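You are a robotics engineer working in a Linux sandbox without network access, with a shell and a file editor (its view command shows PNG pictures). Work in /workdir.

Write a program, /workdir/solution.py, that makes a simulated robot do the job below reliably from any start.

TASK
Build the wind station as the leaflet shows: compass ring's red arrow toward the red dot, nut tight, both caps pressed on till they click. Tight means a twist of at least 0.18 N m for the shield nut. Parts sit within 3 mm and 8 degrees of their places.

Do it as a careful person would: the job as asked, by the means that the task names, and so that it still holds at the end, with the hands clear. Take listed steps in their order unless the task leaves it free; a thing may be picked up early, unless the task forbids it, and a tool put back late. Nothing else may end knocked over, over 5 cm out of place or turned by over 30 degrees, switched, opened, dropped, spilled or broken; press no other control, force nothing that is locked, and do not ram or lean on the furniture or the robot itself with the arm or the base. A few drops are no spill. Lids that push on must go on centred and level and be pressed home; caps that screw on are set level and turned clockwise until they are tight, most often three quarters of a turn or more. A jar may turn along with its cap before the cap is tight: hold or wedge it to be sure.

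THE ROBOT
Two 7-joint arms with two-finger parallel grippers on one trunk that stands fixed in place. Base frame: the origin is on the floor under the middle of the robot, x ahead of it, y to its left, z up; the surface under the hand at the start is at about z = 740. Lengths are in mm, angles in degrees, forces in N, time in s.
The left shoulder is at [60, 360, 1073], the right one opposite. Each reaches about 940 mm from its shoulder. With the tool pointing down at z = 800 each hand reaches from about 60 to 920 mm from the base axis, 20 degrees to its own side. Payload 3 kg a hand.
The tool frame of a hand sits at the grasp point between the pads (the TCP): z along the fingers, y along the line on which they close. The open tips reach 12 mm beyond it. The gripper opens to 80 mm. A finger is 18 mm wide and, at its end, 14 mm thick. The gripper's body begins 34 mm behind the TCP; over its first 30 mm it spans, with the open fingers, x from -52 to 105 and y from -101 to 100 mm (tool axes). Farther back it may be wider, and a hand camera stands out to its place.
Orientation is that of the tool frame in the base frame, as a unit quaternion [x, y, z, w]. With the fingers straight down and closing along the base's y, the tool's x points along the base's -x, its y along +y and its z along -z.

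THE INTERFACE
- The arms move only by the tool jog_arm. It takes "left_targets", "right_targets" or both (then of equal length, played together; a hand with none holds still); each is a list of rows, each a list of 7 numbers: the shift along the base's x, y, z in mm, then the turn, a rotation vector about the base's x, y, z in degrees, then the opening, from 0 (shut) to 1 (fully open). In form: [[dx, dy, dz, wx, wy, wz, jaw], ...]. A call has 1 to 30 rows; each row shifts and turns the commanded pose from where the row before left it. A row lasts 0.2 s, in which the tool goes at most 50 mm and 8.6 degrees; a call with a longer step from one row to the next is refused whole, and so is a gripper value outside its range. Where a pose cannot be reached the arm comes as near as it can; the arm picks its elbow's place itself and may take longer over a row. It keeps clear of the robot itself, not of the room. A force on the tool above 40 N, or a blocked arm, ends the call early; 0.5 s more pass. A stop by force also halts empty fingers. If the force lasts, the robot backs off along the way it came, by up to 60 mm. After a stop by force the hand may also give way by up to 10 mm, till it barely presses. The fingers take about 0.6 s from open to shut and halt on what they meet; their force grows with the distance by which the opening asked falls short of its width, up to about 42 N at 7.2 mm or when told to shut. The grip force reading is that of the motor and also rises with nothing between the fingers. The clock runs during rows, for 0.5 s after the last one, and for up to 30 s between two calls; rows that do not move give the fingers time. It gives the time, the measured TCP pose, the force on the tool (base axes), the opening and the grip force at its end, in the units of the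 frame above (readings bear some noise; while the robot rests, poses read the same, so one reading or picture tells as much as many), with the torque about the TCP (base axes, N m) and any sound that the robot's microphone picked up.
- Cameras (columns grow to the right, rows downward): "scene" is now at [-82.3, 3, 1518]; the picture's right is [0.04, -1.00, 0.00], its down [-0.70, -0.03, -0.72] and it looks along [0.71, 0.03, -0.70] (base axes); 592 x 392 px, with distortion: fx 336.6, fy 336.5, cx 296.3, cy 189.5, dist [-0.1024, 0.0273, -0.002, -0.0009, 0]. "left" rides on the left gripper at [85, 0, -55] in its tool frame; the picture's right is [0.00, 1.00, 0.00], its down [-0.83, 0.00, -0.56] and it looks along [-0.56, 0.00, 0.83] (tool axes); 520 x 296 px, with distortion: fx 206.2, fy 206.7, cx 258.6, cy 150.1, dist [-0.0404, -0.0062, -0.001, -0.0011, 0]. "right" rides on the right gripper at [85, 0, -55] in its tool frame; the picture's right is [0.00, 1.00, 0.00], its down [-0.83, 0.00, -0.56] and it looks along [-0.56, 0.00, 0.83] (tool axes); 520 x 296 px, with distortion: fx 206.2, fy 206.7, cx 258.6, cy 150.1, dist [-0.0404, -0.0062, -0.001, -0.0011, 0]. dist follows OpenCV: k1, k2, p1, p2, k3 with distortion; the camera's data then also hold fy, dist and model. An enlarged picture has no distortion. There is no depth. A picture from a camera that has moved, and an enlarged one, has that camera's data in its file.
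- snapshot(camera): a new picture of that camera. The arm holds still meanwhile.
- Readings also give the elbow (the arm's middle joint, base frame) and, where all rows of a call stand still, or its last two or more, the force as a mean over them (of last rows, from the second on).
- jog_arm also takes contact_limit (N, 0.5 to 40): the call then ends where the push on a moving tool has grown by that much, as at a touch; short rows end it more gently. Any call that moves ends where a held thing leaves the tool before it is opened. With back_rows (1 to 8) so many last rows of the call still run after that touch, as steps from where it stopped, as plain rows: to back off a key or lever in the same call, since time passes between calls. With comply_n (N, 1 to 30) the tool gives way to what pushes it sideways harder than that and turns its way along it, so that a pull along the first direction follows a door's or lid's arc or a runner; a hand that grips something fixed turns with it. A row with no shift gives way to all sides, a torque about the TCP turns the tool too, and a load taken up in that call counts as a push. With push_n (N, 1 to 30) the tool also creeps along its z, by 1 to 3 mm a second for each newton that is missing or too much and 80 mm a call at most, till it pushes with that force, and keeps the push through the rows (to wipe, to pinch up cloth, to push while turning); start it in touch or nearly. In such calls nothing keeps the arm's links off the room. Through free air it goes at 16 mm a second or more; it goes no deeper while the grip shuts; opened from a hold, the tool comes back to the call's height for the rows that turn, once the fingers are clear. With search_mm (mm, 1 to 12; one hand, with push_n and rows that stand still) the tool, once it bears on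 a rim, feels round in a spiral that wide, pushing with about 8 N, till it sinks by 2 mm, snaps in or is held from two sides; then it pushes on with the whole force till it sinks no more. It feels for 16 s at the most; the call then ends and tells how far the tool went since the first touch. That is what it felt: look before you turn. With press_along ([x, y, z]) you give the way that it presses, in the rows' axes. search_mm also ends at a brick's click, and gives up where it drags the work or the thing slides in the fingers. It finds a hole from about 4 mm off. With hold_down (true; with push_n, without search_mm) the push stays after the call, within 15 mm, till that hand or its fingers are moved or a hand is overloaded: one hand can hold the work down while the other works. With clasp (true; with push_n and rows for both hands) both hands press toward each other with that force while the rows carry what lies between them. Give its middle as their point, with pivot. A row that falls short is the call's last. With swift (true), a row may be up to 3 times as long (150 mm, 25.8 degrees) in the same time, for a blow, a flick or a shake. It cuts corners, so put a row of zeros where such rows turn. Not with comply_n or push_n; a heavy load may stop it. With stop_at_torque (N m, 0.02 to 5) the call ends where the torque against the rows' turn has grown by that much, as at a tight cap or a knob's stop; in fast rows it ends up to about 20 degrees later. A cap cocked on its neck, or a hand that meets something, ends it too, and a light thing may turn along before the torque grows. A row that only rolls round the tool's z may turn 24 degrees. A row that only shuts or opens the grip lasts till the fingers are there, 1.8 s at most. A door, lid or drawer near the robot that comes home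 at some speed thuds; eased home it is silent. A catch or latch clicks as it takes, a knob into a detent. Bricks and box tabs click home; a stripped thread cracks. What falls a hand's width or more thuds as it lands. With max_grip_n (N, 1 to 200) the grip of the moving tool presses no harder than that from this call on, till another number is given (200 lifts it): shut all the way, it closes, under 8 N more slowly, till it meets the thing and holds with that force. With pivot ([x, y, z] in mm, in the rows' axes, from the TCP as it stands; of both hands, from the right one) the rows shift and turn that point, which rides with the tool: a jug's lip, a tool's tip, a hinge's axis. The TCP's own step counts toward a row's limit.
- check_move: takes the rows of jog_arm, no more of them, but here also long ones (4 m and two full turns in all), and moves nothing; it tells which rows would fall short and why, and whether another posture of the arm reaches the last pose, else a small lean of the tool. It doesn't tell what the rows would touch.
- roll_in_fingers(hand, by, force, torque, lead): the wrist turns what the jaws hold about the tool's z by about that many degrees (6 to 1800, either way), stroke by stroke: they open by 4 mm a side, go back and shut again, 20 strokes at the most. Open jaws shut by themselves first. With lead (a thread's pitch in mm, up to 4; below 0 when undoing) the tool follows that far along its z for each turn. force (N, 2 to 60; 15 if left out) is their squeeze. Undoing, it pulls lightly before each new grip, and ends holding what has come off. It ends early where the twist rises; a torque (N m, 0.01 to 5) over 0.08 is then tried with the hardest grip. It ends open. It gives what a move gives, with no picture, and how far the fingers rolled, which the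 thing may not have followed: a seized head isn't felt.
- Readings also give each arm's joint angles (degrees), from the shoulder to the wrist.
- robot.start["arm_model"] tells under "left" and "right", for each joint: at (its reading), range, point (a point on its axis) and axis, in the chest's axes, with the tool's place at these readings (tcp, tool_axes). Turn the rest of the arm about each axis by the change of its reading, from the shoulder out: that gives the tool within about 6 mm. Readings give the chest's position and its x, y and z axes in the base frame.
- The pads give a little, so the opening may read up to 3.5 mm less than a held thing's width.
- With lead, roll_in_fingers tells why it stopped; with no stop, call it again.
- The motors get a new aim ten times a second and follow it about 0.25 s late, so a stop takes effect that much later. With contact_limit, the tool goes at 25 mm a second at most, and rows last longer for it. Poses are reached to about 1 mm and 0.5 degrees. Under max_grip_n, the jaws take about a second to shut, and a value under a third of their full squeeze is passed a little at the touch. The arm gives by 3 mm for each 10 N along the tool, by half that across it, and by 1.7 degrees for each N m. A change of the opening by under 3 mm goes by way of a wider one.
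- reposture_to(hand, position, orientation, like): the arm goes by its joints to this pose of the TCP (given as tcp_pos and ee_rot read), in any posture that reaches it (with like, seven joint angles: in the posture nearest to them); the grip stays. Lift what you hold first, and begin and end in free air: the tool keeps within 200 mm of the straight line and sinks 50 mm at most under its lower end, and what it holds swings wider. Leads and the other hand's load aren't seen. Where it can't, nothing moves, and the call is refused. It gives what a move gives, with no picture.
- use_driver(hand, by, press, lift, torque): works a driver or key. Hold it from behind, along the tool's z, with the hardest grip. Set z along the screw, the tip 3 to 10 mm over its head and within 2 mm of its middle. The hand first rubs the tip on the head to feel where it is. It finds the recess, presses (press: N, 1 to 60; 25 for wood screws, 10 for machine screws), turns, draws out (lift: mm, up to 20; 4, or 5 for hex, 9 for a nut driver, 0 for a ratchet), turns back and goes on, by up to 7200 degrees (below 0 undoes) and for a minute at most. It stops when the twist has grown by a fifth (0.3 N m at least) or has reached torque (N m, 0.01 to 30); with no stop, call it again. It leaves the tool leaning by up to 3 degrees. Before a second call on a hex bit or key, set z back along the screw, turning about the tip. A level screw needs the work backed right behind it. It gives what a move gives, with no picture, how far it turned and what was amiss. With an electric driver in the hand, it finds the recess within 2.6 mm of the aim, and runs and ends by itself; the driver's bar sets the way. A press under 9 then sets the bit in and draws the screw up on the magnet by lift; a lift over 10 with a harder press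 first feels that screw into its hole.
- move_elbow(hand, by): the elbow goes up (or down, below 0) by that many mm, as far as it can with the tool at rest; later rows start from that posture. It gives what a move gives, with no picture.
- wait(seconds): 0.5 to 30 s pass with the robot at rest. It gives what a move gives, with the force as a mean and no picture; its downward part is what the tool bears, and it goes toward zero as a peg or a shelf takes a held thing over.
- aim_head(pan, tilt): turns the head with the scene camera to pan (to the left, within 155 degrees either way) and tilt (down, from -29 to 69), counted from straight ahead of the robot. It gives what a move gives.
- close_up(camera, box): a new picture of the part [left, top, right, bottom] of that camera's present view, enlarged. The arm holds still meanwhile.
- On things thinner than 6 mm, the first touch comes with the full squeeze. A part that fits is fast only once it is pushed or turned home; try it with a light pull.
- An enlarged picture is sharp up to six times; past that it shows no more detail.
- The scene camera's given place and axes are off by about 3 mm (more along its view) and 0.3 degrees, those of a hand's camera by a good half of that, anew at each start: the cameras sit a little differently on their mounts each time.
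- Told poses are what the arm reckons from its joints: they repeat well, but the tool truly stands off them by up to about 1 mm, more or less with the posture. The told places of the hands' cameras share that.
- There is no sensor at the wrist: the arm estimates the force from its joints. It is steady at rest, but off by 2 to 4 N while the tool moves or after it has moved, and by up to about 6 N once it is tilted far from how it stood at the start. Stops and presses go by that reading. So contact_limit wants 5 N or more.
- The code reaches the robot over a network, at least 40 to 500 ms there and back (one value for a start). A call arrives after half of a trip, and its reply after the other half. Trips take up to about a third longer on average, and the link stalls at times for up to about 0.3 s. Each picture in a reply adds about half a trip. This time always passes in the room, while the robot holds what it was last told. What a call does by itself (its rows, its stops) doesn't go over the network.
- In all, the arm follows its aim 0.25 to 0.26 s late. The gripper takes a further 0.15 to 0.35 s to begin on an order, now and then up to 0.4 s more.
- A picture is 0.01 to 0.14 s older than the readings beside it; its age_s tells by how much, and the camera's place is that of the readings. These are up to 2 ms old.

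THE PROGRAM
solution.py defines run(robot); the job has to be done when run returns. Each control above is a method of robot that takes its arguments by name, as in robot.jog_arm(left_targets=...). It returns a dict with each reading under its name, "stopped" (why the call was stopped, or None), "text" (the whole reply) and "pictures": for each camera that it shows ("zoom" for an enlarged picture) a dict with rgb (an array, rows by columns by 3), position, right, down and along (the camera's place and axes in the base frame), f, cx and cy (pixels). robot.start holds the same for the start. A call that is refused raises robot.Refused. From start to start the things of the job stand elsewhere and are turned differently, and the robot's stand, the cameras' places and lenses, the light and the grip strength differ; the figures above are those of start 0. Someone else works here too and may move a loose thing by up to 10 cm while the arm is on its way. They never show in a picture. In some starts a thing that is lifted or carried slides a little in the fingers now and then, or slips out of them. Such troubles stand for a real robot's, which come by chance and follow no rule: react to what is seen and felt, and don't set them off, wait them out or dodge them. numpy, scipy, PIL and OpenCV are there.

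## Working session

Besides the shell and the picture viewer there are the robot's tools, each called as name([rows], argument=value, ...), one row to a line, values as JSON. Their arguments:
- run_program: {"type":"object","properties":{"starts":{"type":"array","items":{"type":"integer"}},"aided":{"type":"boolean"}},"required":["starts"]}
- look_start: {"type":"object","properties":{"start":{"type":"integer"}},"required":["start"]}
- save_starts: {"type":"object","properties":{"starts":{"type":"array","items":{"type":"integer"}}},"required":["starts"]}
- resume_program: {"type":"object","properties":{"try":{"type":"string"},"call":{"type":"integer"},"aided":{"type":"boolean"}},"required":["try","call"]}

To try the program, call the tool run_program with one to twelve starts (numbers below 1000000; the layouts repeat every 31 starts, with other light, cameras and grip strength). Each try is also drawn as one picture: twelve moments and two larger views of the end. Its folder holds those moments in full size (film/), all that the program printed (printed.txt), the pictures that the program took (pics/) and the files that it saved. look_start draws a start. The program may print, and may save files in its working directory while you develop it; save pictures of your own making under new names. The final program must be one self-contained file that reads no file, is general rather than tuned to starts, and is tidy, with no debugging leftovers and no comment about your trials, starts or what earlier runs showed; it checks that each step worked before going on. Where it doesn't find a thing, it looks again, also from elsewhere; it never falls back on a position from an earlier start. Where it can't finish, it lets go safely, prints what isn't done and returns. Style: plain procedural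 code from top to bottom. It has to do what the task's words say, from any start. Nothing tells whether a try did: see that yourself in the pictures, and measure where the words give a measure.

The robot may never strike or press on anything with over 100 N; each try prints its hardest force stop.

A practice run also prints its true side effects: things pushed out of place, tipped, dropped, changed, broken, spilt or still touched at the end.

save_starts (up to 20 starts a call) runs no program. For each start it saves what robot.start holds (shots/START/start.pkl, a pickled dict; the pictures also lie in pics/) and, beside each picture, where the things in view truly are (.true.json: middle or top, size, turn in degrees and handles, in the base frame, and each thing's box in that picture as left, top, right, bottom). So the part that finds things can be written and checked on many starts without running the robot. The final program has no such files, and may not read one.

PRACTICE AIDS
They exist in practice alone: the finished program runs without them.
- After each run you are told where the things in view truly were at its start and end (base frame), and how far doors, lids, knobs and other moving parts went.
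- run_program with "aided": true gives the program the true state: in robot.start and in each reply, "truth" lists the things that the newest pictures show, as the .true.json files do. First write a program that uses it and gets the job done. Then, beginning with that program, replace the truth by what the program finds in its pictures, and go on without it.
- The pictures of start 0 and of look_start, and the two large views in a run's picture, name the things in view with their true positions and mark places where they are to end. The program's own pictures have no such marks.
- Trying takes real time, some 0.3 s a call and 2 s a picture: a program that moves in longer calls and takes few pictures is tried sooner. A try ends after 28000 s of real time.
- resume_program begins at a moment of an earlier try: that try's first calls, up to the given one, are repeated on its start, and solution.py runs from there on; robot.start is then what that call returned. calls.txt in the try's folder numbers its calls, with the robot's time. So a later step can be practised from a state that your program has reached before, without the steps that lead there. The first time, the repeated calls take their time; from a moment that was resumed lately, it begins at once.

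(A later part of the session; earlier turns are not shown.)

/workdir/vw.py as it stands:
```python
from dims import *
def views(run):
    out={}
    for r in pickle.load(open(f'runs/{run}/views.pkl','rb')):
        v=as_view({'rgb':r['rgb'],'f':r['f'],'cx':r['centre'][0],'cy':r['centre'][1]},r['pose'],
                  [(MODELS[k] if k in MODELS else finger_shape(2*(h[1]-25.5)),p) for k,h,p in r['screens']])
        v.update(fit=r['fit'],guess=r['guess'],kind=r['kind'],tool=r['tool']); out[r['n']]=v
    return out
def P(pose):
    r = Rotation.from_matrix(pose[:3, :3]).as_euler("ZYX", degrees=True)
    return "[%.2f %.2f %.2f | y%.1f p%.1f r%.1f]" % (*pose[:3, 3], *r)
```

```bash
cd /workdir && ls && wc -l src/*.py && cat mock.py && cat off.py && cat build.py
```

```text
build.py
d1.py
d10.py
d11.py
d12.py
d13.py
d14.py
d15.py
d16.py
d17.py
d2.py
d3.py
d4.py
d5.py
d6.py
d7.py
d8.py
d9.py
dev.py
dims.py
e.py
e0.py
ed.py
ex.py
explib.py
lg.sh
mock.py
mont.py
off.py
pics
runs
shots
solution.py
src
st.sh
start0
t1.py
vw.py
x.pkl
xb.pkl
  161 src/a_geom.py
   98 src/b_models.py
  171 src/c_fit.py
  190 src/d_robot.py
  157 src/e_survey.py
  285 src/f_handle.py
  233 src/g_build.py
   54 src/h_run.py
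  159 src/y_debug.py
 1508 total
from off import *
import sys
LOG=[]
class R:
    class Refused(Exception): pass
def setpose(job,hand,T):
    job['now'][hand+'_tcp_pos']=T[:3,3].tolist(); job['now'][hand+'_ee_rot']=Rotation.from_matrix(T[:3,:3]).as_quat().tolist()
def call(job,control,**a):
    st=None
    for hand in SIDE:
        T=tool_pose(job,hand)
        for row in a.get(hand+'_targets',[]):
            assert length(row[:3])<=50 and length(row[3:6])<=8.6,row
            T=nudged(T,np.array(row[:6])); job['now']['clock']+=0.2
            w=row[6]*80 or job.get('w',0); job['now'][hand+'_width']=w
            if ease(job,hand,T)<-3: LOG.append(('ease',round(ease(job,hand,T))))
            for t in station(job)+job['things']:
                c=clearance([(HAND,T)],as_bodies([t]),3)
                if c<2: LOG.append(('hand',t['kind'],round(c)))
        setpose(job,hand,T)
    job['now']['clock']+=0.7
    if 'push_n' in a: job['heard']=['snap']
    if 'stop_at_torque' in a:
        st='tq'; of_kind(job['mounted'],'shield nut')[0]['pose'][2,3]=841.5
    return {'stopped':st}
def look_at(job,hand,thing,*a,**k): return thing['pose'],0.9
def check_load(job): return False
pp=pick
def pick(job,plan):
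    job['w']=plan['width']; LOG.append('%s%.0f/%.0f'%(plan['hand'][0],plan['merit'],180-tilt_of(plan['grip']))); pp(job,plan)
ps=plan_slide
def plan_slide(job,hand,rack,*a):
    r=ps(job,hand,rack,*a); LOG.append(('slide',step_between(rack['pose'],r[3])[[0,1,5]].round().tolist())); return r
def prep(job):
    job['robot']=R(); job['now']={'clock':0}
    for h in SIDE: setpose(job,h,job['aim'][h]); job['now'][h+'_width']=80
    for t in job['things']:
        if t['kind'] in HOLDER.values(): t['pose']=t["pose"] @ turn(z=180 * (abs(yaw_of(t["pose"])) > 90))
    return job
def fake(s):
    import glob
    f=sorted(glob.glob(f'runs/*_start{s}/ck_01.pkl'))
    if f: return prep(pickle.load(open(f[-1],'rb')))
    r=R(); r.start=pickle.load(open(f'shots/{s%31}/start.pkl','rb')); job=connect(r)
    LL=pickle.load(open(f'runs/008_start{s}/log.pkl','rb')); v=joined([as_view(p,camera_pose(p)) for p in LL[:3]])
    T,q=find_beam(v); job['beam']={'kind':'beam','pose':T}; B=as_bodies(station(job))
    job['things']=take_stock(v,[k for k in KIT for _ in range(KIT[k])],B)+take_stock(v,('tray','scoop rack','vane rack'),B); return prep(job)
if __name__=='__main__':
  for s in sys.argv[1:]:
    job=fake(int(s)); t0=time.time(); o=[]
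    for action,*a in STEPS:
        LOG.clear()
        try: action(job,*a)
        except Mishap as e: LOG.append(str(e).upper())
        if LOG: o.append('%s %s'%(a[1][-5:] if len(a)>1 else 'tight',' '.join(map(str,dict.fromkeys(map(str,LOG))))))
    print(s,'%.0f s cpu %.0f'%(job['now']['clock'],time.time()-t0),'; '.join(o).replace("'",""))
from vw import *
import time
for f in 'd_robot e_survey f_handle g_build h_run'.split(): exec(open('src/%s.py'%f).read())
def ck(run,tag):
    return pickle.load(open(f'runs/{run}/ck_{tag}.pkl','rb'))
"""build.py main.py [checkpoint.pkl]  -> solution.py with the debug chunk; build.py final -> the plain program"""
import sys,glob,base64,zlib
parts=[f for f in sorted(glob.glob('/workdir/src/*.py')) if 'y_debug' not in f]
s=''.join(open(f).read().rstrip('\n').lstrip('\n')+'\n\n\n' for f in parts).rstrip('\n')+'\n'
if sys.argv[1]!='final':
    s+=open('/workdir/src/y_debug.py').read()
    if len(sys.argv)>2: s+='\nBLOB=%r\n'%base64.b64encode(zlib.compress(open(sys.argv[2],'rb').read()))
    s+='\n'+open(sys.argv[1]).read()
compile(s,'solution.py','exec')
open('/workdir/solution.py','w').write(s); print(len(s.split('\n')),'lines')
```

```bash
cd /workdir && cat src/a_geom.py src/b_models.py src/c_fit.py
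```

```text
"""Builds the wind station in the order of the leaflet.

Every part has a small model made of convex solids. The head camera finds the parts by colour, the hand
cameras fit the models' edges to close-ups, and the hands lean outward so that they reach the far posts.
Lengths are in mm, angles in degrees, poses are 4 x 4 matrices in the base frame.
"""
import functools
import itertools

import cv2
import numpy as np
from scipy.spatial import ConvexHull
from scipy.spatial.transform import Rotation

TABLE, TABLE_FRONT = 740.0, 550.0


class Mishap(Exception):
    """A step did not go as it should have."""


# ---------------------------------------------------------------- poses

def shift(x=0.0, y=0.0, z=0.0):
    pose = np.eye(4)
    pose[:3, 3] = x, y, z
    return pose


def turn(x=0.0, y=0.0, z=0.0):
    pose = np.eye(4)
    pose[:3, :3] = cv2.Rodrigues(np.radians([x, y, z]))[0]
    return pose


def about(point, angle):
    """A turn round the upright line through the point."""
    return shift(*point) @ turn(z=angle) @ shift(*-point)


def raised(pose, height):
    return shift(z=height) @ pose


def at_level(pose, z):
    return raised(pose, max(z - pose[2, 3], 0))


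def upright(pose):
    return shift(*pose[:3, 3]) @ turn(z=yaw_of(pose))


def inverse(pose):
    return np.linalg.inv(pose)


def carried(pose, points):
    return np.asarray(points, float) @ pose[:3, :3].T + pose[:3, 3]


def nudged(pose, step):
    """The pose shifted by step[:3] and turned about its own origin by step[3:], both in base axes."""
    moved = turn(*step[3:]) @ pose
    moved[:3, 3] = pose[:3, 3] + step[:3]
    return moved


def step_between(start, end):
    spin = Rotation.from_matrix(end[:3, :3] @ start[:3, :3].T).as_rotvec(degrees=True)
    return np.r_[end[:3, 3] - start[:3, 3], spin]


def wrapped(angle, period=360.0):
    return (angle + period / 2) % period - period / 2


def bearing_of(vector):
    return np.degrees(np.arctan2(vector[1], vector[0]))


def yaw_of(pose):
    return bearing_of(pose[:2, 0])


def tilt_of(pose):
    return np.degrees(np.arccos(np.clip(pose[2, 2], -1, 1)))


def length(vector):
    return np.linalg.norm(vector, axis=-1)


# ---------------------------------------------------------------- shapes

def circle(radius, z, sides=40):
    angle = np.arange(sides) * 2 * np.pi / sides
    return np.c_[radius * np.cos(angle), radius * np.sin(angle), np.full(sides, float(z))]


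def lathe(*profile):
    return np.vstack([circle(radius, z) for radius, z in profile])


def oblong(x0, x1, half, z):
    return np.array([[x0, -half, z], [x1, -half, z], [x1, half, z], [x0, half, z]], float)


def square(half, z, x=0.0):
    return oblong(x - half, x + half, half, z)


def block(x0, x1, half, z0, z1):
    return np.vstack([oblong(x0, x1, half, z0), oblong(x0, x1, half, z1)])


def shape(solids, marks=()):
    """A model from the corners of convex solids and from closed lines that are drawn on them."""
    corners, edges, sides, planes = [], [], [], []
    for points in solids:
        hull = ConvexHull(points)
        first = sum(map(len, corners))
        for face, (triangle, neighbours) in enumerate(zip(hull.simplices, hull.neighbors)):
            for k, other in enumerate(neighbours):
                normals = hull.equations[[face, other], :3]
                if face < other and normals[0] @ normals[1] < 0.99999:
                    edges.append(first + np.delete(triangle, k))
                    sides.append(normals)
        corners.append(points)
        planes.append(np.unique(hull.equations.round(5), axis=0))
    for points in marks:
        index = sum(map(len, corners)) + np.arange(len(points))
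        edges += list(np.c_[index, np.roll(index, 1)])
        sides += [np.zeros((2, 3))] * len(points)
        corners.append(points)
    corners, edges, sides = np.vstack(corners), np.array(edges), np.array(sides)
    skin = np.vstack([np.linspace(start, end, int(length(end - start) / 5) + 2) for start, end in corners[edges]])
    middle = (corners.min(0) + corners.max(0)) / 2
    return {"corners": corners, "edges": edges, "sides": sides, "planes": planes, "solids": list(solids),
            "sharp": (sides[:, 0] * sides[:, 1]).sum(1) < 0.8, "low": corners.min(0), "high": corners.max(0),
            "middle": middle, "radius": length(corners - middle).max(),
            "skin": skin[np.unique((skin / 3).round(), axis=0, return_index=True)[1]]}


def distance_to(model, points, cap):
    """How far the nearest of the points, given in the model's frame, stays outside it; cap at the most."""
    near = points[((points > model["low"] - cap) & (points < model["high"] + cap)).all(1)]
    if len(near) == 0:
        return cap
    return min((near @ planes[:, :3].T + planes[:, 3]).max(1).min(initial=cap) for planes in model["planes"])


def clearance(movers, bodies, cap=10.0):
    """The least room between two lists of (model, pose); below zero where they overlap."""
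    for mover, place in movers:
        for model, pose in bodies:
            apart = length(carried(place, mover["middle"]) - carried(pose, model["middle"]))
            if apart < mover["radius"] + model["radius"] + cap:
                relative = inverse(pose) @ place
                cap = min(cap, distance_to(model, carried(relative, mover["skin"]), max(cap, 0)),
                          distance_to(mover, carried(inverse(relative), model["skin"]), max(cap, 0)))
    return cap

# ---------------------------------------------------------------- the kit

POST_X = 135.0
SOCKET_X, SOCKET_Z = 25.5, 17.9
PEG = 13.2


def dish_shape(radius):
    return shape([lathe((radius - 0.6, 0), (radius, 2.3), (9.5, 9.3)), lathe((9.5, 9.3), (9.5, 23))],
                 [circle(3.2, 23)])


def nut_shape():
    return shape([lathe((8, 0), (8, 6)), lathe((14.7, 6), (14.7, 15), (14.0, 16))], [circle(3.2, 16)])


def ring_shape():
    arrows = [np.array([[14, -8, 10], [28, 0, 10], [14, 8, 10]], float)]
    arrows += [carried(turn(z=angle), [[18, -3, 10], [27, 0, 10], [18, 3, 10]]) for angle in (90, 180, 270)]
    return shape([lathe((29, 0), (29, 10))], [square(11.25, 10)] + arrows)


def bearing_shape():
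    return shape([lathe((11, 0), (11, 6.4), (10.5, 7))], [circle(radius, 7) for radius in (9, 6.1, 4.2)])


def cap_shape():
    return shape([lathe((10.5, 0), (10.5, 11.9), (7, 14.3), (3, 15.7))])


def hub_shape(arms):
    solids, marks = [lathe((9.35, 0), (9.35, 23.9))], [circle(4.15, 23.9)]
    for angle in np.arange(arms) * 360 / arms:
        solids += [carried(turn(z=angle), block(SOCKET_X - 8.35, SOCKET_X + 8.35, 8.35, 0, SOCKET_Z)),
                   carried(turn(z=angle), block(0, SOCKET_X, 5, 0, 13.7))]
        marks.append(carried(turn(z=angle), square(4.35, SOCKET_Z, SOCKET_X)))
    return shape(solids, marks)


def arm_shape(solids, marks=()):
    """A part that plugs into a hub: a square head over a peg, and whatever reaches out from it along x."""
    return shape([block(-6.4, 6.4, 6.4, 0, 11), block(-4, 4, 4, -PEG, 0)] + solids, marks)


def scoop_shape():
    cup = shift(45.8, 0, 5.3) @ turn(x=-90)
    return arm_shape([block(0, 28, 2.45, 3, 8), carried(cup, lathe((20.85, 3.15), (8.8, -16.2), (0.5, -18.5)))])


def pointer_shape():
    axis = shift(z=5.5) @ turn(y=90)
    return arm_shape([carried(axis, lathe((3, 6.4), (3, 24))),
                      carried(axis, lathe((5.8, 24), (5.8, 32.2), (0.5, 48.5)))])


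def tail_shape():
    fin = ((6.4, 2.9), (6.4, 10.5), (61.6, 0), (70.5, 44.4), (46.7, 44.4))
    return arm_shape([np.array([[x, y, z] for y in (-1.5, 1.5) for x, z in fin])])


def beam_shape():
    spindle = lathe((4, 66), (4, 105.8), (3, 108))
    left = [lathe((20.3, 24), (19.5, 34), (13, 65.5)), spindle]
    right = [lathe((20, 24), (20, 38)), block(-11, 11, 11, 38, 65), spindle]
    middle = [block(-168.5, 168.5, 43, 0, 22.8), lathe((14, 24), (14, 30)), lathe((3, 30), (3, 114.8), (2, 116))]
    return shape(middle + [solid - [POST_X, 0, 0] for solid in left] + [solid + [POST_X, 0, 0] for solid in right],
                 [circle(5, 24) + [POST_X, -37, 0]])


@functools.lru_cache
def finger_shape(opening):
    """Both fingers in the tool frame."""
    arc = np.radians([0, 22.5, 45, 67.5, 90])
    profile = [(8.75, -5.35)] + list(zip(4.45 + 4.3 * np.cos(arc), 7.7 + 4.3 * np.sin(arc)))
    halves = [[(x, y, z) for x, z in profile for y in layer] for layer in ((0, 9.2), (9.2, 14.1))]
    halves.append([(8.75, 8, -5.35), (8.75, 14.6, -5.35), (10, 17.5, -22.9), (10, 25.5, -22.9)])
    return shape([np.array([[flip * x, side * (opening / 2 + y), z] for x, y, z in half for flip in (1, -1)])
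                  for half in halves for side in (1, -1)])


def hand_shape():
    """The gripper's body, its camera and the wrist in the tool frame."""
    body = np.vstack([oblong(-15, 15, 92, -34), oblong(-20, 20, 101, -42), oblong(-32, 32, 101, -100)])
    stalk = np.array([[x, y, z] for y in (-16, 16) for x, z in ((78, -62), (78, -82), (30, -88), (30, -100))], float)
    return shape([body, stalk, block(76, 110, 16, -82, -47), block(-52, -27, 17, -82, -43),
                  block(-50, 50, 50, -250, -100)])


HAND = hand_shape()
MODELS = {
    "beam": beam_shape(), "shield plate": dish_shape(31), "shield roof": dish_shape(36), "shield nut": nut_shape(),
    "compass ring": ring_shape(), "bearing": bearing_shape(), "cap": cap_shape(), "rotor hub": hub_shape(3),
    "vane hub": hub_shape(2), "scoop": scoop_shape(), "pointer": pointer_shape(), "tail": tail_shape(),
    "scoop rack": shape([block(-110, 110, 22, 0, 30)]), "vane rack": shape([block(-55, 55, 22, 0, 30)]),
    "tray": shape([block(-100, 100, 25, 0, 10)]),
}


# ---------------------------------------------------------------- fitting models to pictures

def camera_pose(picture):
    pose = np.eye(4)
    axes = np.c_[picture["right"], picture["down"], picture["along"]]
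    pose[:3, :3] = Rotation.from_matrix(axes).as_matrix()
    pose[:3, 3] = picture["position"]
    return pose


def as_view(picture, pose, screens=()):
    """A close-up with its camera's pose and the (model, pose) pairs that may stand in front of things."""
    rgb = np.asarray(picture["rgb"], np.float32)
    tone = np.log(cv2.GaussianBlur(rgb, (0, 0), 0.9) + 60) * 100
    grain = np.median(length(tone[2::3, ::3] - tone[:-2:3, ::3])) / 2
    return {"rgb": rgb, "tone": tone, "faint": 0.7 + 1.5 * grain, "pose": pose, "f": picture["f"],
            "centre": np.array([picture["cx"], picture["cy"]]), "screens": list(screens)}


def project(view, points):
    local = carried(inverse(view["pose"]), points)
    return view["centre"] + view["f"] * local[..., :2] / np.maximum(local[..., 2:], 1.0)


def on_level(view, pixel, z):
    ray = view["pose"][:3, :3] @ np.r_[(np.asarray(pixel) - view["centre"]) / view["f"], 1.0]
    return view["pose"][:3, 3] + ray * (z - view["pose"][2, 3]) / ray[2]


def in_frame(view, pixels, margin=3):
    size = np.array(view["rgb"].shape[1::-1])
    return ((pixels >= margin) & (pixels <= size - 1 - margin)).all(-1)


def hidden(eye, points, bodies):
    """Which points lie behind one of the bodies, seen from the eye."""
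    behind = np.zeros(len(points), bool)
    for model, pose in bodies:
        back = inverse(pose)
        start = carried(back, points)
        rays = carried(back, eye) - start
        far = length(rays)
        rays /= far[:, None]
        for planes in model["planes"]:
            height = start @ planes[:, :3].T + planes[:, 3] + 0.04
            rate = rays @ planes[:, :3].T
            cross = -height / np.where(np.abs(rate) < 1e-9, 1e-9, rate)
            enter = np.where(rate <= -1e-9, cross, 0).max(1, initial=0)
            leave = np.where(rate > -1e-9, cross, np.inf).min(1)
            behind |= enter < np.minimum(leave, far)
    return behind


def edge_samples(model, pose, view, spacing=4.0):
    """Evenly spaced places on the edges that the view should show: their corner pairs and fractions."""
    eye = view["pose"][:3, 3]
    corners = carried(pose, model["corners"])
    toward = carried(inverse(pose), eye) - model["corners"][model["edges"][:, 0]]
    facing = np.einsum("esk,ek->es", model["sides"], toward) >= 0
    edges = model["edges"][np.where(model["sharp"], facing.any(1), facing[:, 0] != facing[:, 1])]
    pixels = project(view, corners)
    spans = np.minimum(length(pixels[edges[:, 1]] - pixels[edges[:, 0]]), 3000)
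    ends = np.cumsum(spans)
    along = np.arange(spacing / 2, ends[-1], spacing)
    index = np.searchsorted(ends, along)
    pairs, fraction = edges[index], (1 - (ends[index] - along) / spans[index])[:, None]
    points = corners[pairs[:, 0]] * (1 - fraction) + corners[pairs[:, 1]] * fraction
    keep = np.flatnonzero(in_frame(view, project(view, points)))
    keep = keep[~hidden(eye, points[keep], [(model, pose)] + view["screens"])]
    return pairs[keep], fraction[keep]


def outline(model, pose, view, spacing=4.0):
    """Visible edge points in the base frame, their pixels and the edges' normals in the picture."""
    pairs, fraction = edge_samples(model, pose, view, spacing)
    start, end = carried(pose, model["corners"])[pairs.T]
    points = start * (1 - fraction) + end * fraction
    pixels = project(view, points)
    tangent = project(view, points + 0.001 * (end - start)) - pixels
    return points, pixels, np.c_[-tangent[:, 1], tangent[:, 0]] / (length(tangent)[:, None] + 1e-12)


def nearest_edges(view, pixels, normals, reach):
    """For each pixel, the way along its normal to the likeliest edge, and how clear that edge is (0 to 1)."""
    steps = np.arange(-np.ceil(reach) - 2, np.ceil(reach) + 3)
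    spots = pixels[:, None] + steps[:, None] * normals[:, None]
    tangents = (normals @ [[0, -1], [1, 0]])[:, None]
    profile = np.mean([cv2.remap(view["tone"], (spots + k * tangents).astype(np.float32), None, cv2.INTER_LINEAR,
                                 borderMode=cv2.BORDER_REPLICATE) for k in (-3, -1.5, 0, 1.5, 3)], axis=0)
    slope = length(profile[:, 2:] - profile[:, :-2]) / 2
    before, here, after = slope[:, :-2], slope[:, 1:-1], slope[:, 2:]
    clear = here ** 2 / (here ** 2 + view["faint"] ** 2) * ((here >= before) & (here > after))
    best = (clear * here ** 0.25 * np.exp(-(steps[2:-2] / reach) ** 2)).argmax(1)
    pick = np.arange(len(best)), best
    fine = 0.5 * (after[pick] - before[pick]) / np.maximum(2 * here[pick] - before[pick] - after[pick], 1e-6)
    return steps[2:-2][best] + np.clip(fine, -0.5, 0.5), clear[pick]


def pixels_per_mm(view, point):
    return view["f"] / carried(inverse(view["pose"]), point)[2]


def refine(model, pose, views, spread, reach=1.5):
    """Draws the model's edges onto those of the views. Gives the pose and the share of edges that were found.

    spread tells how far the pose may be off: three shifts and three turns in base axes, 0 for what is known.
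    """
    guess, free = pose, np.flatnonzero(spread)
    prior = 1 / np.asarray(spread, float)[free]
    support = 0.0
    for window in (reach, reach, 0.6 * reach, 0.35 * reach, 0.3, 0.25, 0.25):
        rows, errors, found = [np.diag(prior)], [step_between(pose, guess)[free] * prior], [np.zeros(10)]
        for view in views:
            points, pixels, normals = outline(model, pose, view)
            if len(points) == 0:
                continue
            scale = pixels_per_mm(view, points.mean(0))
            span = max(window * scale, 2.0)
            way, clear = nearest_edges(view, pixels, normals, span)
            slopes = np.stack([((project(view, points + 0.01 * axis) - pixels) * normals).sum(1) / 0.01
                               for axis in np.eye(3)], 1)
            slopes = np.c_[slopes, np.radians(np.cross(points - pose[:3, 3], slopes))]
            weight = 0.5 * clear / (1 + (2 * way / span) ** 2)
            rows.append(slopes[:, free] * weight[:, None])
            errors.append(way * weight)
            found.append(clear * (np.abs(way) < max(1.0, 0.2 * scale)))
        step = np.zeros(6)
        step[free] = np.linalg.lstsq(np.vstack(rows), np.concatenate(errors), rcond=None)[0]
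        pose, support = nudged(pose, step), np.concatenate(found).mean()
    return pose, support


def edge_maps(view, slack):
    """How clear an edge of each of eight directions lies within slack pixels of each pixel."""
    if "edges" not in view:
        tone = cv2.GaussianBlur(view["tone"], (0, 0), 0.8)
        across, down = cv2.Sobel(tone, -1, 1, 0) / 8, cv2.Sobel(tone, -1, 0, 1) / 8
        xx, yy, xy = (across * across).sum(2), (down * down).sum(2), (across * down).sum(2)
        view["edges"] = [np.maximum((xx - yy) * np.cos(double) + 2 * xy * np.sin(double), 0).astype(np.float32)
                         / (xx + yy + 2 * view["faint"] ** 2) for double in np.arange(8) * np.pi / 4]
    size = 2 * int(round(slack)) + 1
    disc = cv2.getStructuringElement(cv2.MORPH_ELLIPSE, (size, size))
    return np.stack([cv2.GaussianBlur(cv2.dilate(layer, disc), (0, 0), max(slack / 2, 0.5))
                     for layer in view["edges"]])


def search(model, poses, view, span, spread, axes=(0, 1), tries=3):
    """The best fit among the poses, each shifted by up to span along two base axes."""
    scale = pixels_per_mm(view, poses[0][:3, 3])
    pitch = max(span / 12, 1.5 / scale)
    maps = edge_maps(view, 0.5 * pitch * scale)
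    ticks = np.arange(-np.ceil(span / pitch), np.ceil(span / pitch) + 1) * pitch
    offsets = np.zeros((len(ticks) ** 2, 3))
    offsets[:, axes] = np.stack(np.meshgrid(ticks, ticks), -1).reshape(-1, 2)
    ranked = []
    for pose in poses:
        points, _, normals = outline(model, pose, view, max(3.0, 1.3 * scale))
        pixels = project(view, points + offsets[:, None])
        inside = in_frame(view, pixels)
        column, row = np.where(inside[..., None], pixels.round(), 0).astype(int).transpose(2, 0, 1)
        direction = np.round(np.arctan2(normals[:, 1], normals[:, 0]) * 8 / np.pi).astype(int) % 8
        scores = (maps[direction, row, column] * inside).sum(1) / (len(points) + 10)
        for _ in range(2):
            best = scores.argmax()
            ranked.append((scores[best], shift(*offsets[best]) @ pose))
            scores[length(offsets - offsets[best]) < 2.5 * pitch] = 0
    ranked.sort(key=lambda entry: -entry[0])
    return max((refine(model, pose, [view], spread, max(1.2 * pitch, 1.0)) for _, pose in ranked[:tries]),
               key=lambda fit: fit[1])
```

```bash
cd /workdir && cat src/d_robot.py src/e_survey.py
```

```text
# ---------------------------------------------------------------- moving

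SIDE = {"left": 1, "right": -1}
OTHER = {"left": "right", "right": "left"}
FULL_GAP = 80.0
HIGH = TABLE + 190


def connect(robot):
    """The record that all steps share: readings, commanded poses, camera data and the known things."""
    job = {"robot": robot, "now": dict(robot.start), "beam": None, "mounted": [], "things": [], "load": None,
           "heard": [], "homes": {}, "aim": {}, "gap": {}, "shoulder": {}, "stretch": {}, "lens": {}, "mount": {}, "fix": {}}
    for camera, picture in robot.start["pictures"].items():
        job["lens"][camera] = {"f": picture["f"], "centre": np.array([picture["cx"], picture["cy"]]),
                               "size": np.array(picture["rgb"].shape[1::-1]), "k": picture.get("dist", (0, 0))[:2]}
        job["fix"][camera] = np.eye(4)
        job["mount"][camera] = camera_pose(picture)
    for hand in SIDE:
        joints = np.array(robot.start["arm_model"][hand]["point"]) + robot.start["chest position"]
        job["shoulder"][hand] = joints[0]
        job["stretch"][hand] = length(joints[3] - joints[0]) + length(joints[4] - joints[3])
        job["aim"][hand] = tool_pose(job, hand)
        job["gap"][hand] = FULL_GAP
        job["mount"][hand] = inverse(tool_pose(job, hand)) @ job["mount"][hand]
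    return job


def call(job, control, **arguments):
    reply = getattr(job["robot"], control)(**arguments)
    job["now"].update(reply)
    job["heard"] += [reply["heard"]] if reply.get("heard") else []
    return reply


def tool_pose(job, hand):
    pose = shift(*job["now"][hand + "_tcp_pos"])
    pose[:3, :3] = Rotation.from_quat(job["now"][hand + "_ee_rot"]).as_matrix()
    return pose


def leaning(point, azimuth, lean):
    """The tool at the point, its fingers tipped from straight down toward the azimuth, its camera on top."""
    return shift(*point) @ turn(z=azimuth) @ turn(y=-lean) @ turn(x=180)


def outward(job, hand, point):
    return bearing_of(point - job["shoulder"][hand])


def spare_reach(job, hand, pose):
    """By how much the arm could stretch farther than the tool pose needs."""
    shoulder = carried(inverse(pose), job["shoulder"][hand])
    return job["stretch"][hand] - np.hypot(length(shoulder[:2]) - 88, shoulder[2] + 207)


def attitude(job, hand, pose):
    """How the tool is tipped from straight down (about x and y) and how far the wrist is swung from outward."""
    axis = np.array([pose[1, 2], -pose[0, 2]])
    tip = axis * (180 - tilt_of(pose)) / max(length(axis), 1e-9)
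    swing = (yaw_of(turn(*-tip) @ pose) - outward(job, hand, pose[:3, 3])) * SIDE[hand]
    return np.r_[tip, 135 + wrapped(swing - 135)]


def ease(job, hand, pose):
    """The smaller of the arm's spare reach and the wrist's spare swing at the tool pose."""
    swing = attitude(job, hand, pose)[2]
    return min(spare_reach(job, hand, pose) - 5, swing + 20, 290 - swing)


def way_to(job, hand, start, goal, stride):
    """The poses, one for each row, on the straight way from start to goal."""
    first, last = attitude(job, hand, start), attitude(job, hand, goal)
    line = goal[:3, 3] - start[:3, 3]
    count = int(length(line) / stride) + 1
    while True:
        poses = [start]
        for share in np.arange(1, count + 1) / count:
            point, (tip_x, tip_y, swing) = start[:3, 3] + share * line, first + share * (last - first)
            azimuth = outward(job, hand, point) + swing * SIDE[hand]
            poses.append(shift(*point) @ turn(tip_x, tip_y) @ turn(z=azimuth) @ turn(x=180))
        sharpest = max(length(step_between(before, after)[3:]) for before, after in zip(poses, poses[1:]))
        if sharpest < 8.3:
            return poses[1:]
        count = int(count * sharpest / 8.3) + 1


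def play(job, hand, poses, gaps=None, **options):
    """Runs through the poses, one a row. Gives the last reply; where the tool ends elsewhere, that is the new aim."""
    rows = []
    for pose, gap in zip(poses, gaps or [job["gap"][hand]] * len(poses)):
        step = step_between(job["aim"][hand], pose).round(1)
        job["aim"][hand], job["gap"][hand] = nudged(job["aim"][hand], step), gap
        rows.append(step.tolist() + [float(np.clip(gap / FULL_GAP, 0, 1))])
    for begin in range(0, len(rows), 30):
        reply = call(job, "jog_arm", **{hand + "_targets": rows[begin:begin + 30]}, **options)
        if reply["stopped"]:
            break
    error = step_between(job["aim"][hand], tool_pose(job, hand))
    if reply["stopped"] or length(error[:3]) > 2 or length(error[3:]) > 1:
        job["aim"][hand] = tool_pose(job, hand)
    return reply


def way_through(job, hand, goals, stride):
    """The poses from the present aim through the goals, with a rest at each corner."""
    poses = [job["aim"][hand]]
    for goal in goals:
        if length(step_between(poses[-1], goal)) > 0.15:
            poses += way_to(job, hand, poses[-1], goal, stride) + [goal]
    return poses


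def feel(job, hand, *goals, stride=40.0, gap=None, **options):
    """Sets the fingers' gap, then moves through the goals. Gives the reason if it was stopped on the way."""
    poses = way_through(job, hand, goals, stride)
    if gap in (None, job["gap"][hand]):
        poses, gap = poses[1:], job["gap"][hand]
    return play(job, hand, poses, [gap] * len(poses), **options)["stopped"] if poses else None


def move(job, hand, *goals, **options):
    stopped = feel(job, hand, *goals, **options)
    if stopped:
        raise Mishap(f"a move of the {hand} hand was {stopped}")


def set_gap(job, hand, gap, **options):
    play(job, hand, [job["aim"][hand]], [gap], **options)


def press(job, hand, force, **options):
    play(job, hand, [job["aim"][hand]] * 5, push_n=force, press_along=[0, 0, -1], **options)
    job["aim"][hand] = tool_pose(job, hand)


def settle(job, hand, goal, within):
    """Makes up for what the joints' friction keeps the tool from the goal."""
    for _ in range(3):
        error = step_between(tool_pose(job, hand), goal)
        if length(error[:2]) < within and abs(error[2]) < 0.9:
            break
        move(job, hand, nudged(job["aim"][hand], error * [0.8, 0.8, 0.8, 0.5, 0.5, 0.5]))


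def park(job, hand):
    rest = leaning([480, 500 * SIDE[hand], HIGH + 50], 70 * SIDE[hand], 0)
    if length(step_between(job["aim"][hand], rest)) > 5:
        move(job, hand, at_level(job["aim"][hand], HIGH), rest, stride=48)


# ---------------------------------------------------------------- looking

def close_up(job, camera, points, margin):
    """A close-up that shows the points with a margin round them."""
    lens = job["lens"][camera]
    pose = job["mount"][camera] if camera == "scene" else tool_pose(job, camera) @ job["mount"][camera]
    local = carried(inverse(pose @ job["fix"][camera]), points)
    depth = np.maximum(local[:, 2:], 30)
    flat = np.vstack([local[:, :2] - margin, local[:, :2] + margin]) / np.vstack([depth, depth])
    bend = np.minimum((flat ** 2).sum(1, keepdims=True), 2)
    pixels = lens["centre"] + lens["f"] * flat * (1 + lens["k"][0] * bend + lens["k"][1] * bend ** 2)
    low, high = np.clip(pixels.min(0), 0, lens["size"]), np.clip(pixels.max(0), 0, lens["size"])
    half = lens["size"] / 2 * np.clip(((high - low) / lens["size"]).max(), 1 / 6, 0.9)
    middle = np.clip((low + high) / 2, half, lens["size"] - half)
    box = np.r_[middle - half, middle + half].round(1).clip(0, np.tile(lens["size"], 2))
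    picture = call(job, "close_up", camera=camera, box=box.tolist())["pictures"]["zoom"]
    if camera == "scene":
        return as_view(picture, camera_pose(picture) @ job["fix"][camera])
    tool = camera_pose(picture) @ inverse(job["mount"][camera])
    tool[:3, 3] = job["now"][camera + "_tcp_pos"]
    fingers = finger_shape(job["now"][camera + "_width"]), tool
    return dict(as_view(picture, tool @ job["mount"][camera] @ job["fix"][camera], [fingers]), tool=tool)


def in_tool_frame(view):
    back = inverse(view["tool"])
    return dict(view, pose=back @ view["pose"], screens=[(model, back @ pose) for model, pose in view["screens"]])


def calibrate(job, hand):
    """Finds how the hand's camera sits on its mount from its picture of the open fingers."""
    for x, y in ((640, 480), (720, 520), (700, 420)):
        move(job, hand, leaning([x, y * SIDE[hand], HIGH], 10 * SIDE[hand], 40), gap=FULL_GAP, stride=48)
        fingers = finger_shape(job["now"][hand + "_width"])
        view = in_tool_frame(close_up(job, hand, carried(tool_pose(job, hand), [[0, -55, 3], [0, 55, 3]]), 6))
        pose, support = search(fingers, [np.eye(4)], dict(view, screens=[]), 6, (4, 4, 4, 0.1, 0.02, 0.1), (1, 2), 4)
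        if support > 0.5:
            job["fix"][hand] = inverse(job["mount"][hand]) @ inverse(pose) @ view["pose"]
            return
    raise Mishap(f"the {hand} camera does not show the fingers clearly")

# ---------------------------------------------------------------- finding things with the head camera

# Ranges of log(red / green), log(blue / green) and log(brightness), each relative to the table top.
COLOURS = {
    "white": ((0.04, 0.36), (0.0, 0.3), (0.3, 9)),
    "black": ((-0.04, 0.36), (-0.04, 0.32), (-9, -0.65)),
    "blue": ((-9, -0.14), (0.38, 9), (-9, 9)),
    "navy": ((-0.2, 0.3), (0.33, 9), (-0.9, 0.2)),
    "green": ((-9, -0.2), (-9, -0.05), (-0.9, 9)),
    "orange": ((0.66, 9), (-9, -0.12), (-9, 9)),
    "red": ((0.75, 9), (-0.25, 9), (-9, 9)),
    "wood": ((0.31, 0.64), (-0.44, -0.07), (-0.9, 9)),
    "gold": ((0.2, 0.68), (-9, -0.45), (-9, 9)),
}
# For each kind: its colours and the turn after which it looks the same again (0 for a round thing).
LOOKS = {
    "shield plate": (("white",), 0), "shield roof": (("green",), 0), "shield nut": (("black",), 0),
    "compass ring": (("white",), 360), "bearing": (("navy",), 0), "cap": (("red",), 0),
    "rotor hub": (("black",), 120), "vane hub": (("blue",), 180), "scoop": (("orange",), 360),
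    "pointer": (("blue", "gold"), 360), "tail": (("blue",), 360),
    "scoop rack": (("wood",), 180), "vane rack": (("wood",), 180), "tray": (("wood",), 180),
}
KIT = {"shield plate": 3, "shield roof": 1, "shield nut": 1, "compass ring": 1, "bearing": 2, "cap": 2,
       "rotor hub": 1, "vane hub": 1, "scoop": 3, "pointer": 1, "tail": 1}
HOLDER = {"bearing": "tray", "cap": "tray", "scoop": "scoop rack", "pointer": "vane rack", "tail": "vane rack"}


def joined(tiles, f=1400.0):
    spans = [(np.array([[0, 0], tile["rgb"].shape[1::-1]]) - tile["centre"]) * f / tile["f"] for tile in tiles]
    low, high = np.min(spans, axis=(0, 1)), np.max(spans, axis=(0, 1))
    size = tuple(int(extent) for extent in high - low)
    total, weights = np.zeros(size[::-1] + (3,), np.float32), np.full(size[::-1] + (1,), 1e-6, np.float32)
    for tile in tiles:
        rgb, zoom = tile["rgb"] + 8, f / tile["f"]
        cloth = rgb[rgb[..., 1] > 1.04 * rgb[..., [0, 2]].max(2)]
        rgb = rgb / np.median(cloth if len(cloth) > 5000 else rgb.reshape(-1, 3), axis=0)
        warp = np.c_[np.eye(2) * zoom, -tile["centre"] * zoom - low]
        weight = np.outer(np.hanning(rgb.shape[0]), np.hanning(rgb.shape[1])).astype(np.float32)
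        weight = cv2.warpAffine(weight, warp, size)[..., None]
        total += weight * cv2.warpAffine(rgb, warp, size, flags=cv2.INTER_CUBIC, borderMode=cv2.BORDER_REPLICATE)
        weights += weight
    relative = np.maximum((total + 1e-6) / weights, 0.02)
    view = as_view({"rgb": 90 * relative, "f": f, "cx": -low[0], "cy": -low[1]}, tiles[0]["pose"])
    red, green, blue = np.log(cv2.GaussianBlur(relative, (0, 0), 1)).transpose(2, 0, 1)
    view["tint"] = np.dstack([red - green, blue - green, (red + green + blue) / 3])
    return view


def colour_mask(view, colours):
    masks = [((view["tint"] > low) & (view["tint"] < high)).all(2)
             for low, high in (np.transpose(COLOURS[colour]) for colour in colours)]
    return cv2.morphologyEx(np.any(masks, axis=0).astype(np.uint8), cv2.MORPH_CLOSE, np.ones((5, 5), np.uint8))


def silhouette(view, solids, pose):
    """The area that the solids cover in the view, cut to its box, and that box's upper left corner."""
    shapes = [project(view, carried(pose, solid)) for solid in solids]
    corner = np.floor(np.vstack(shapes).min(0)).astype(int)
    area = np.zeros(np.ceil(np.vstack(shapes).max(0) - corner + 1).astype(int)[::-1], np.uint8)
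    for pixels in shapes:
        cv2.fillConvexPoly(area, cv2.convexHull((pixels - corner).round().astype(np.int32)), 1)
    return area, corner


def coverage(view, mask, solids, pose):
    """The share of the solids' picture that the mask covers."""
    area, corner = silhouette(view, solids, pose)
    pixels = np.argwhere(area)[:, ::-1] + corner
    column, row = pixels[in_frame(view, pixels, 0)].T
    return mask[row, column].sum() / len(pixels)


def lay_over(view, blob, corner, model, pose):
    """Slides the model over the table till it covers the most of the blob. Gives how alike they are, and the pose."""
    area, origin = silhouette(view, model["solids"], pose)
    padded = np.pad(blob, [(extent, extent) for extent in area.shape])
    overlaps = cv2.matchTemplate(padded, area, cv2.TM_CCORR)
    shared = overlaps.max()
    way = np.argwhere(overlaps > 0.98 * shared).mean(0)[::-1] + corner - area.shape[::-1] - origin
    middle = carried(pose, model["middle"])
    moved = shift(*on_level(view, project(view, middle) + way, middle[2]) - middle) @ pose
    return shared / (area.sum() + blob.sum() - shared), moved


def sightings(view, kind, rests, taken):
    """The fits of a kind to the free blobs of its colour as (score, pose). rests: the ways that it may lie."""
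    model, (colours, period) = MODELS[kind], LOOKS[kind]
    mask = colour_mask(view, colours) & (1 - taken)
    count, labels, boxes, middles = cv2.connectedComponentsWithStats(cv2.dilate(mask, np.ones((11, 11), np.uint8)))
    found = []
    for label in range(1, count):
        left, top, wide, high, _ = boxes[label]
        box = np.s_[top:top + high, left:left + wide]
        blob = mask[box] * (labels[box] == label)
        if blob.sum() < 60 or max(wide, high) > 12 * model["radius"]:
            continue
        for rest in rests:
            middle = carried(rest, model["middle"])
            place = shift(*on_level(view, middles[label], middle[2])[:2])
            yaws = np.arange(0, max(period if tilt_of(rest) % 180 < 1 else 360, 1), min(350 // model["radius"], 10))
            laid = [lay_over(view, blob, (left, top), model, place @ turn(z=yaw) @ shift(*-middle[:2]) @ rest)
                    for yaw in yaws]
            best = max(alike for alike, _ in laid)
            if best > 0.15:
                poses = [pose for alike, pose in laid if alike > 0.8 * best]
                pose, support = search(model, poses, view, 7, (9, 9, 0, 0, 0, 9 * (len(yaws) > 1)))
                found.append((support * np.sqrt(coverage(view, mask, model["solids"], pose)), pose))
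    return found


def find_beam(view):
    """The beam's pose, from its orange post at one end and its red dot at the other."""
    spots = []
    for colour, height, least in (("orange", 42, 500), ("red", 24, 20)):
        _, _, boxes, middles = cv2.connectedComponentsWithStats(colour_mask(view, [colour]))
        spots.append([on_level(view, middle, TABLE + height)[:2]
                      for box, middle in zip(boxes[1:], middles[1:]) if box[4] > least])
    fits = [(None, 0.0)]
    for post in spots[0]:
        for dot in spots[1]:
            if abs(length(dot - post) - np.hypot(2 * POST_X, 37)) < 10:
                pose = shift(*post, TABLE) @ turn(z=bearing_of(dot - post) + bearing_of([2 * POST_X, 37]))
                fits.append(search(MODELS["beam"], [pose @ shift(POST_X)], view, 8, (9, 9, 0, 0, 0, 3)))
    return max(fits, key=lambda fit: fit[1])


def stored_rest(kind):
    """How a kind lies when it has not been touched."""
    if kind not in HOLDER:
        return shift(z=TABLE)
    return shift(z=TABLE + 10) if HOLDER[kind] == "tray" else shift(z=TABLE + 30.3) @ turn(y=2.7)


def paint(view, mask, model, pose):
    for solid in model["solids"]:
        cv2.fillConvexPoly(mask, cv2.convexHull(project(view, carried(pose, solid)).round().astype(np.int32)), 1)


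def take_stock(view, wanted, known):
    """The best sightings of the wanted kinds (a list with repeats) that hide neither each other nor known bodies."""
    taken = np.zeros(view["rgb"].shape[:2], np.uint8)
    for model, pose in known:
        paint(view, taken, model, pose)
    things, wanted, before = [], list(wanted), -1
    while len(things) > before:
        before = len(things)
        seen = [(score, kind, pose) for kind in sorted(set(wanted))
                for score, pose in sightings(view, kind, [stored_rest(kind)], taken)]
        for score, kind, pose in sorted(seen, key=lambda entry: -entry[0]):
            if score > 0.2 and kind in wanted and coverage(view, taken, MODELS[kind]["solids"], pose) < 0.5:
                things.append({"kind": kind, "pose": pose, "score": score})
                wanted.remove(kind)
                paint(view, taken, MODELS[kind], pose)
    return things
```

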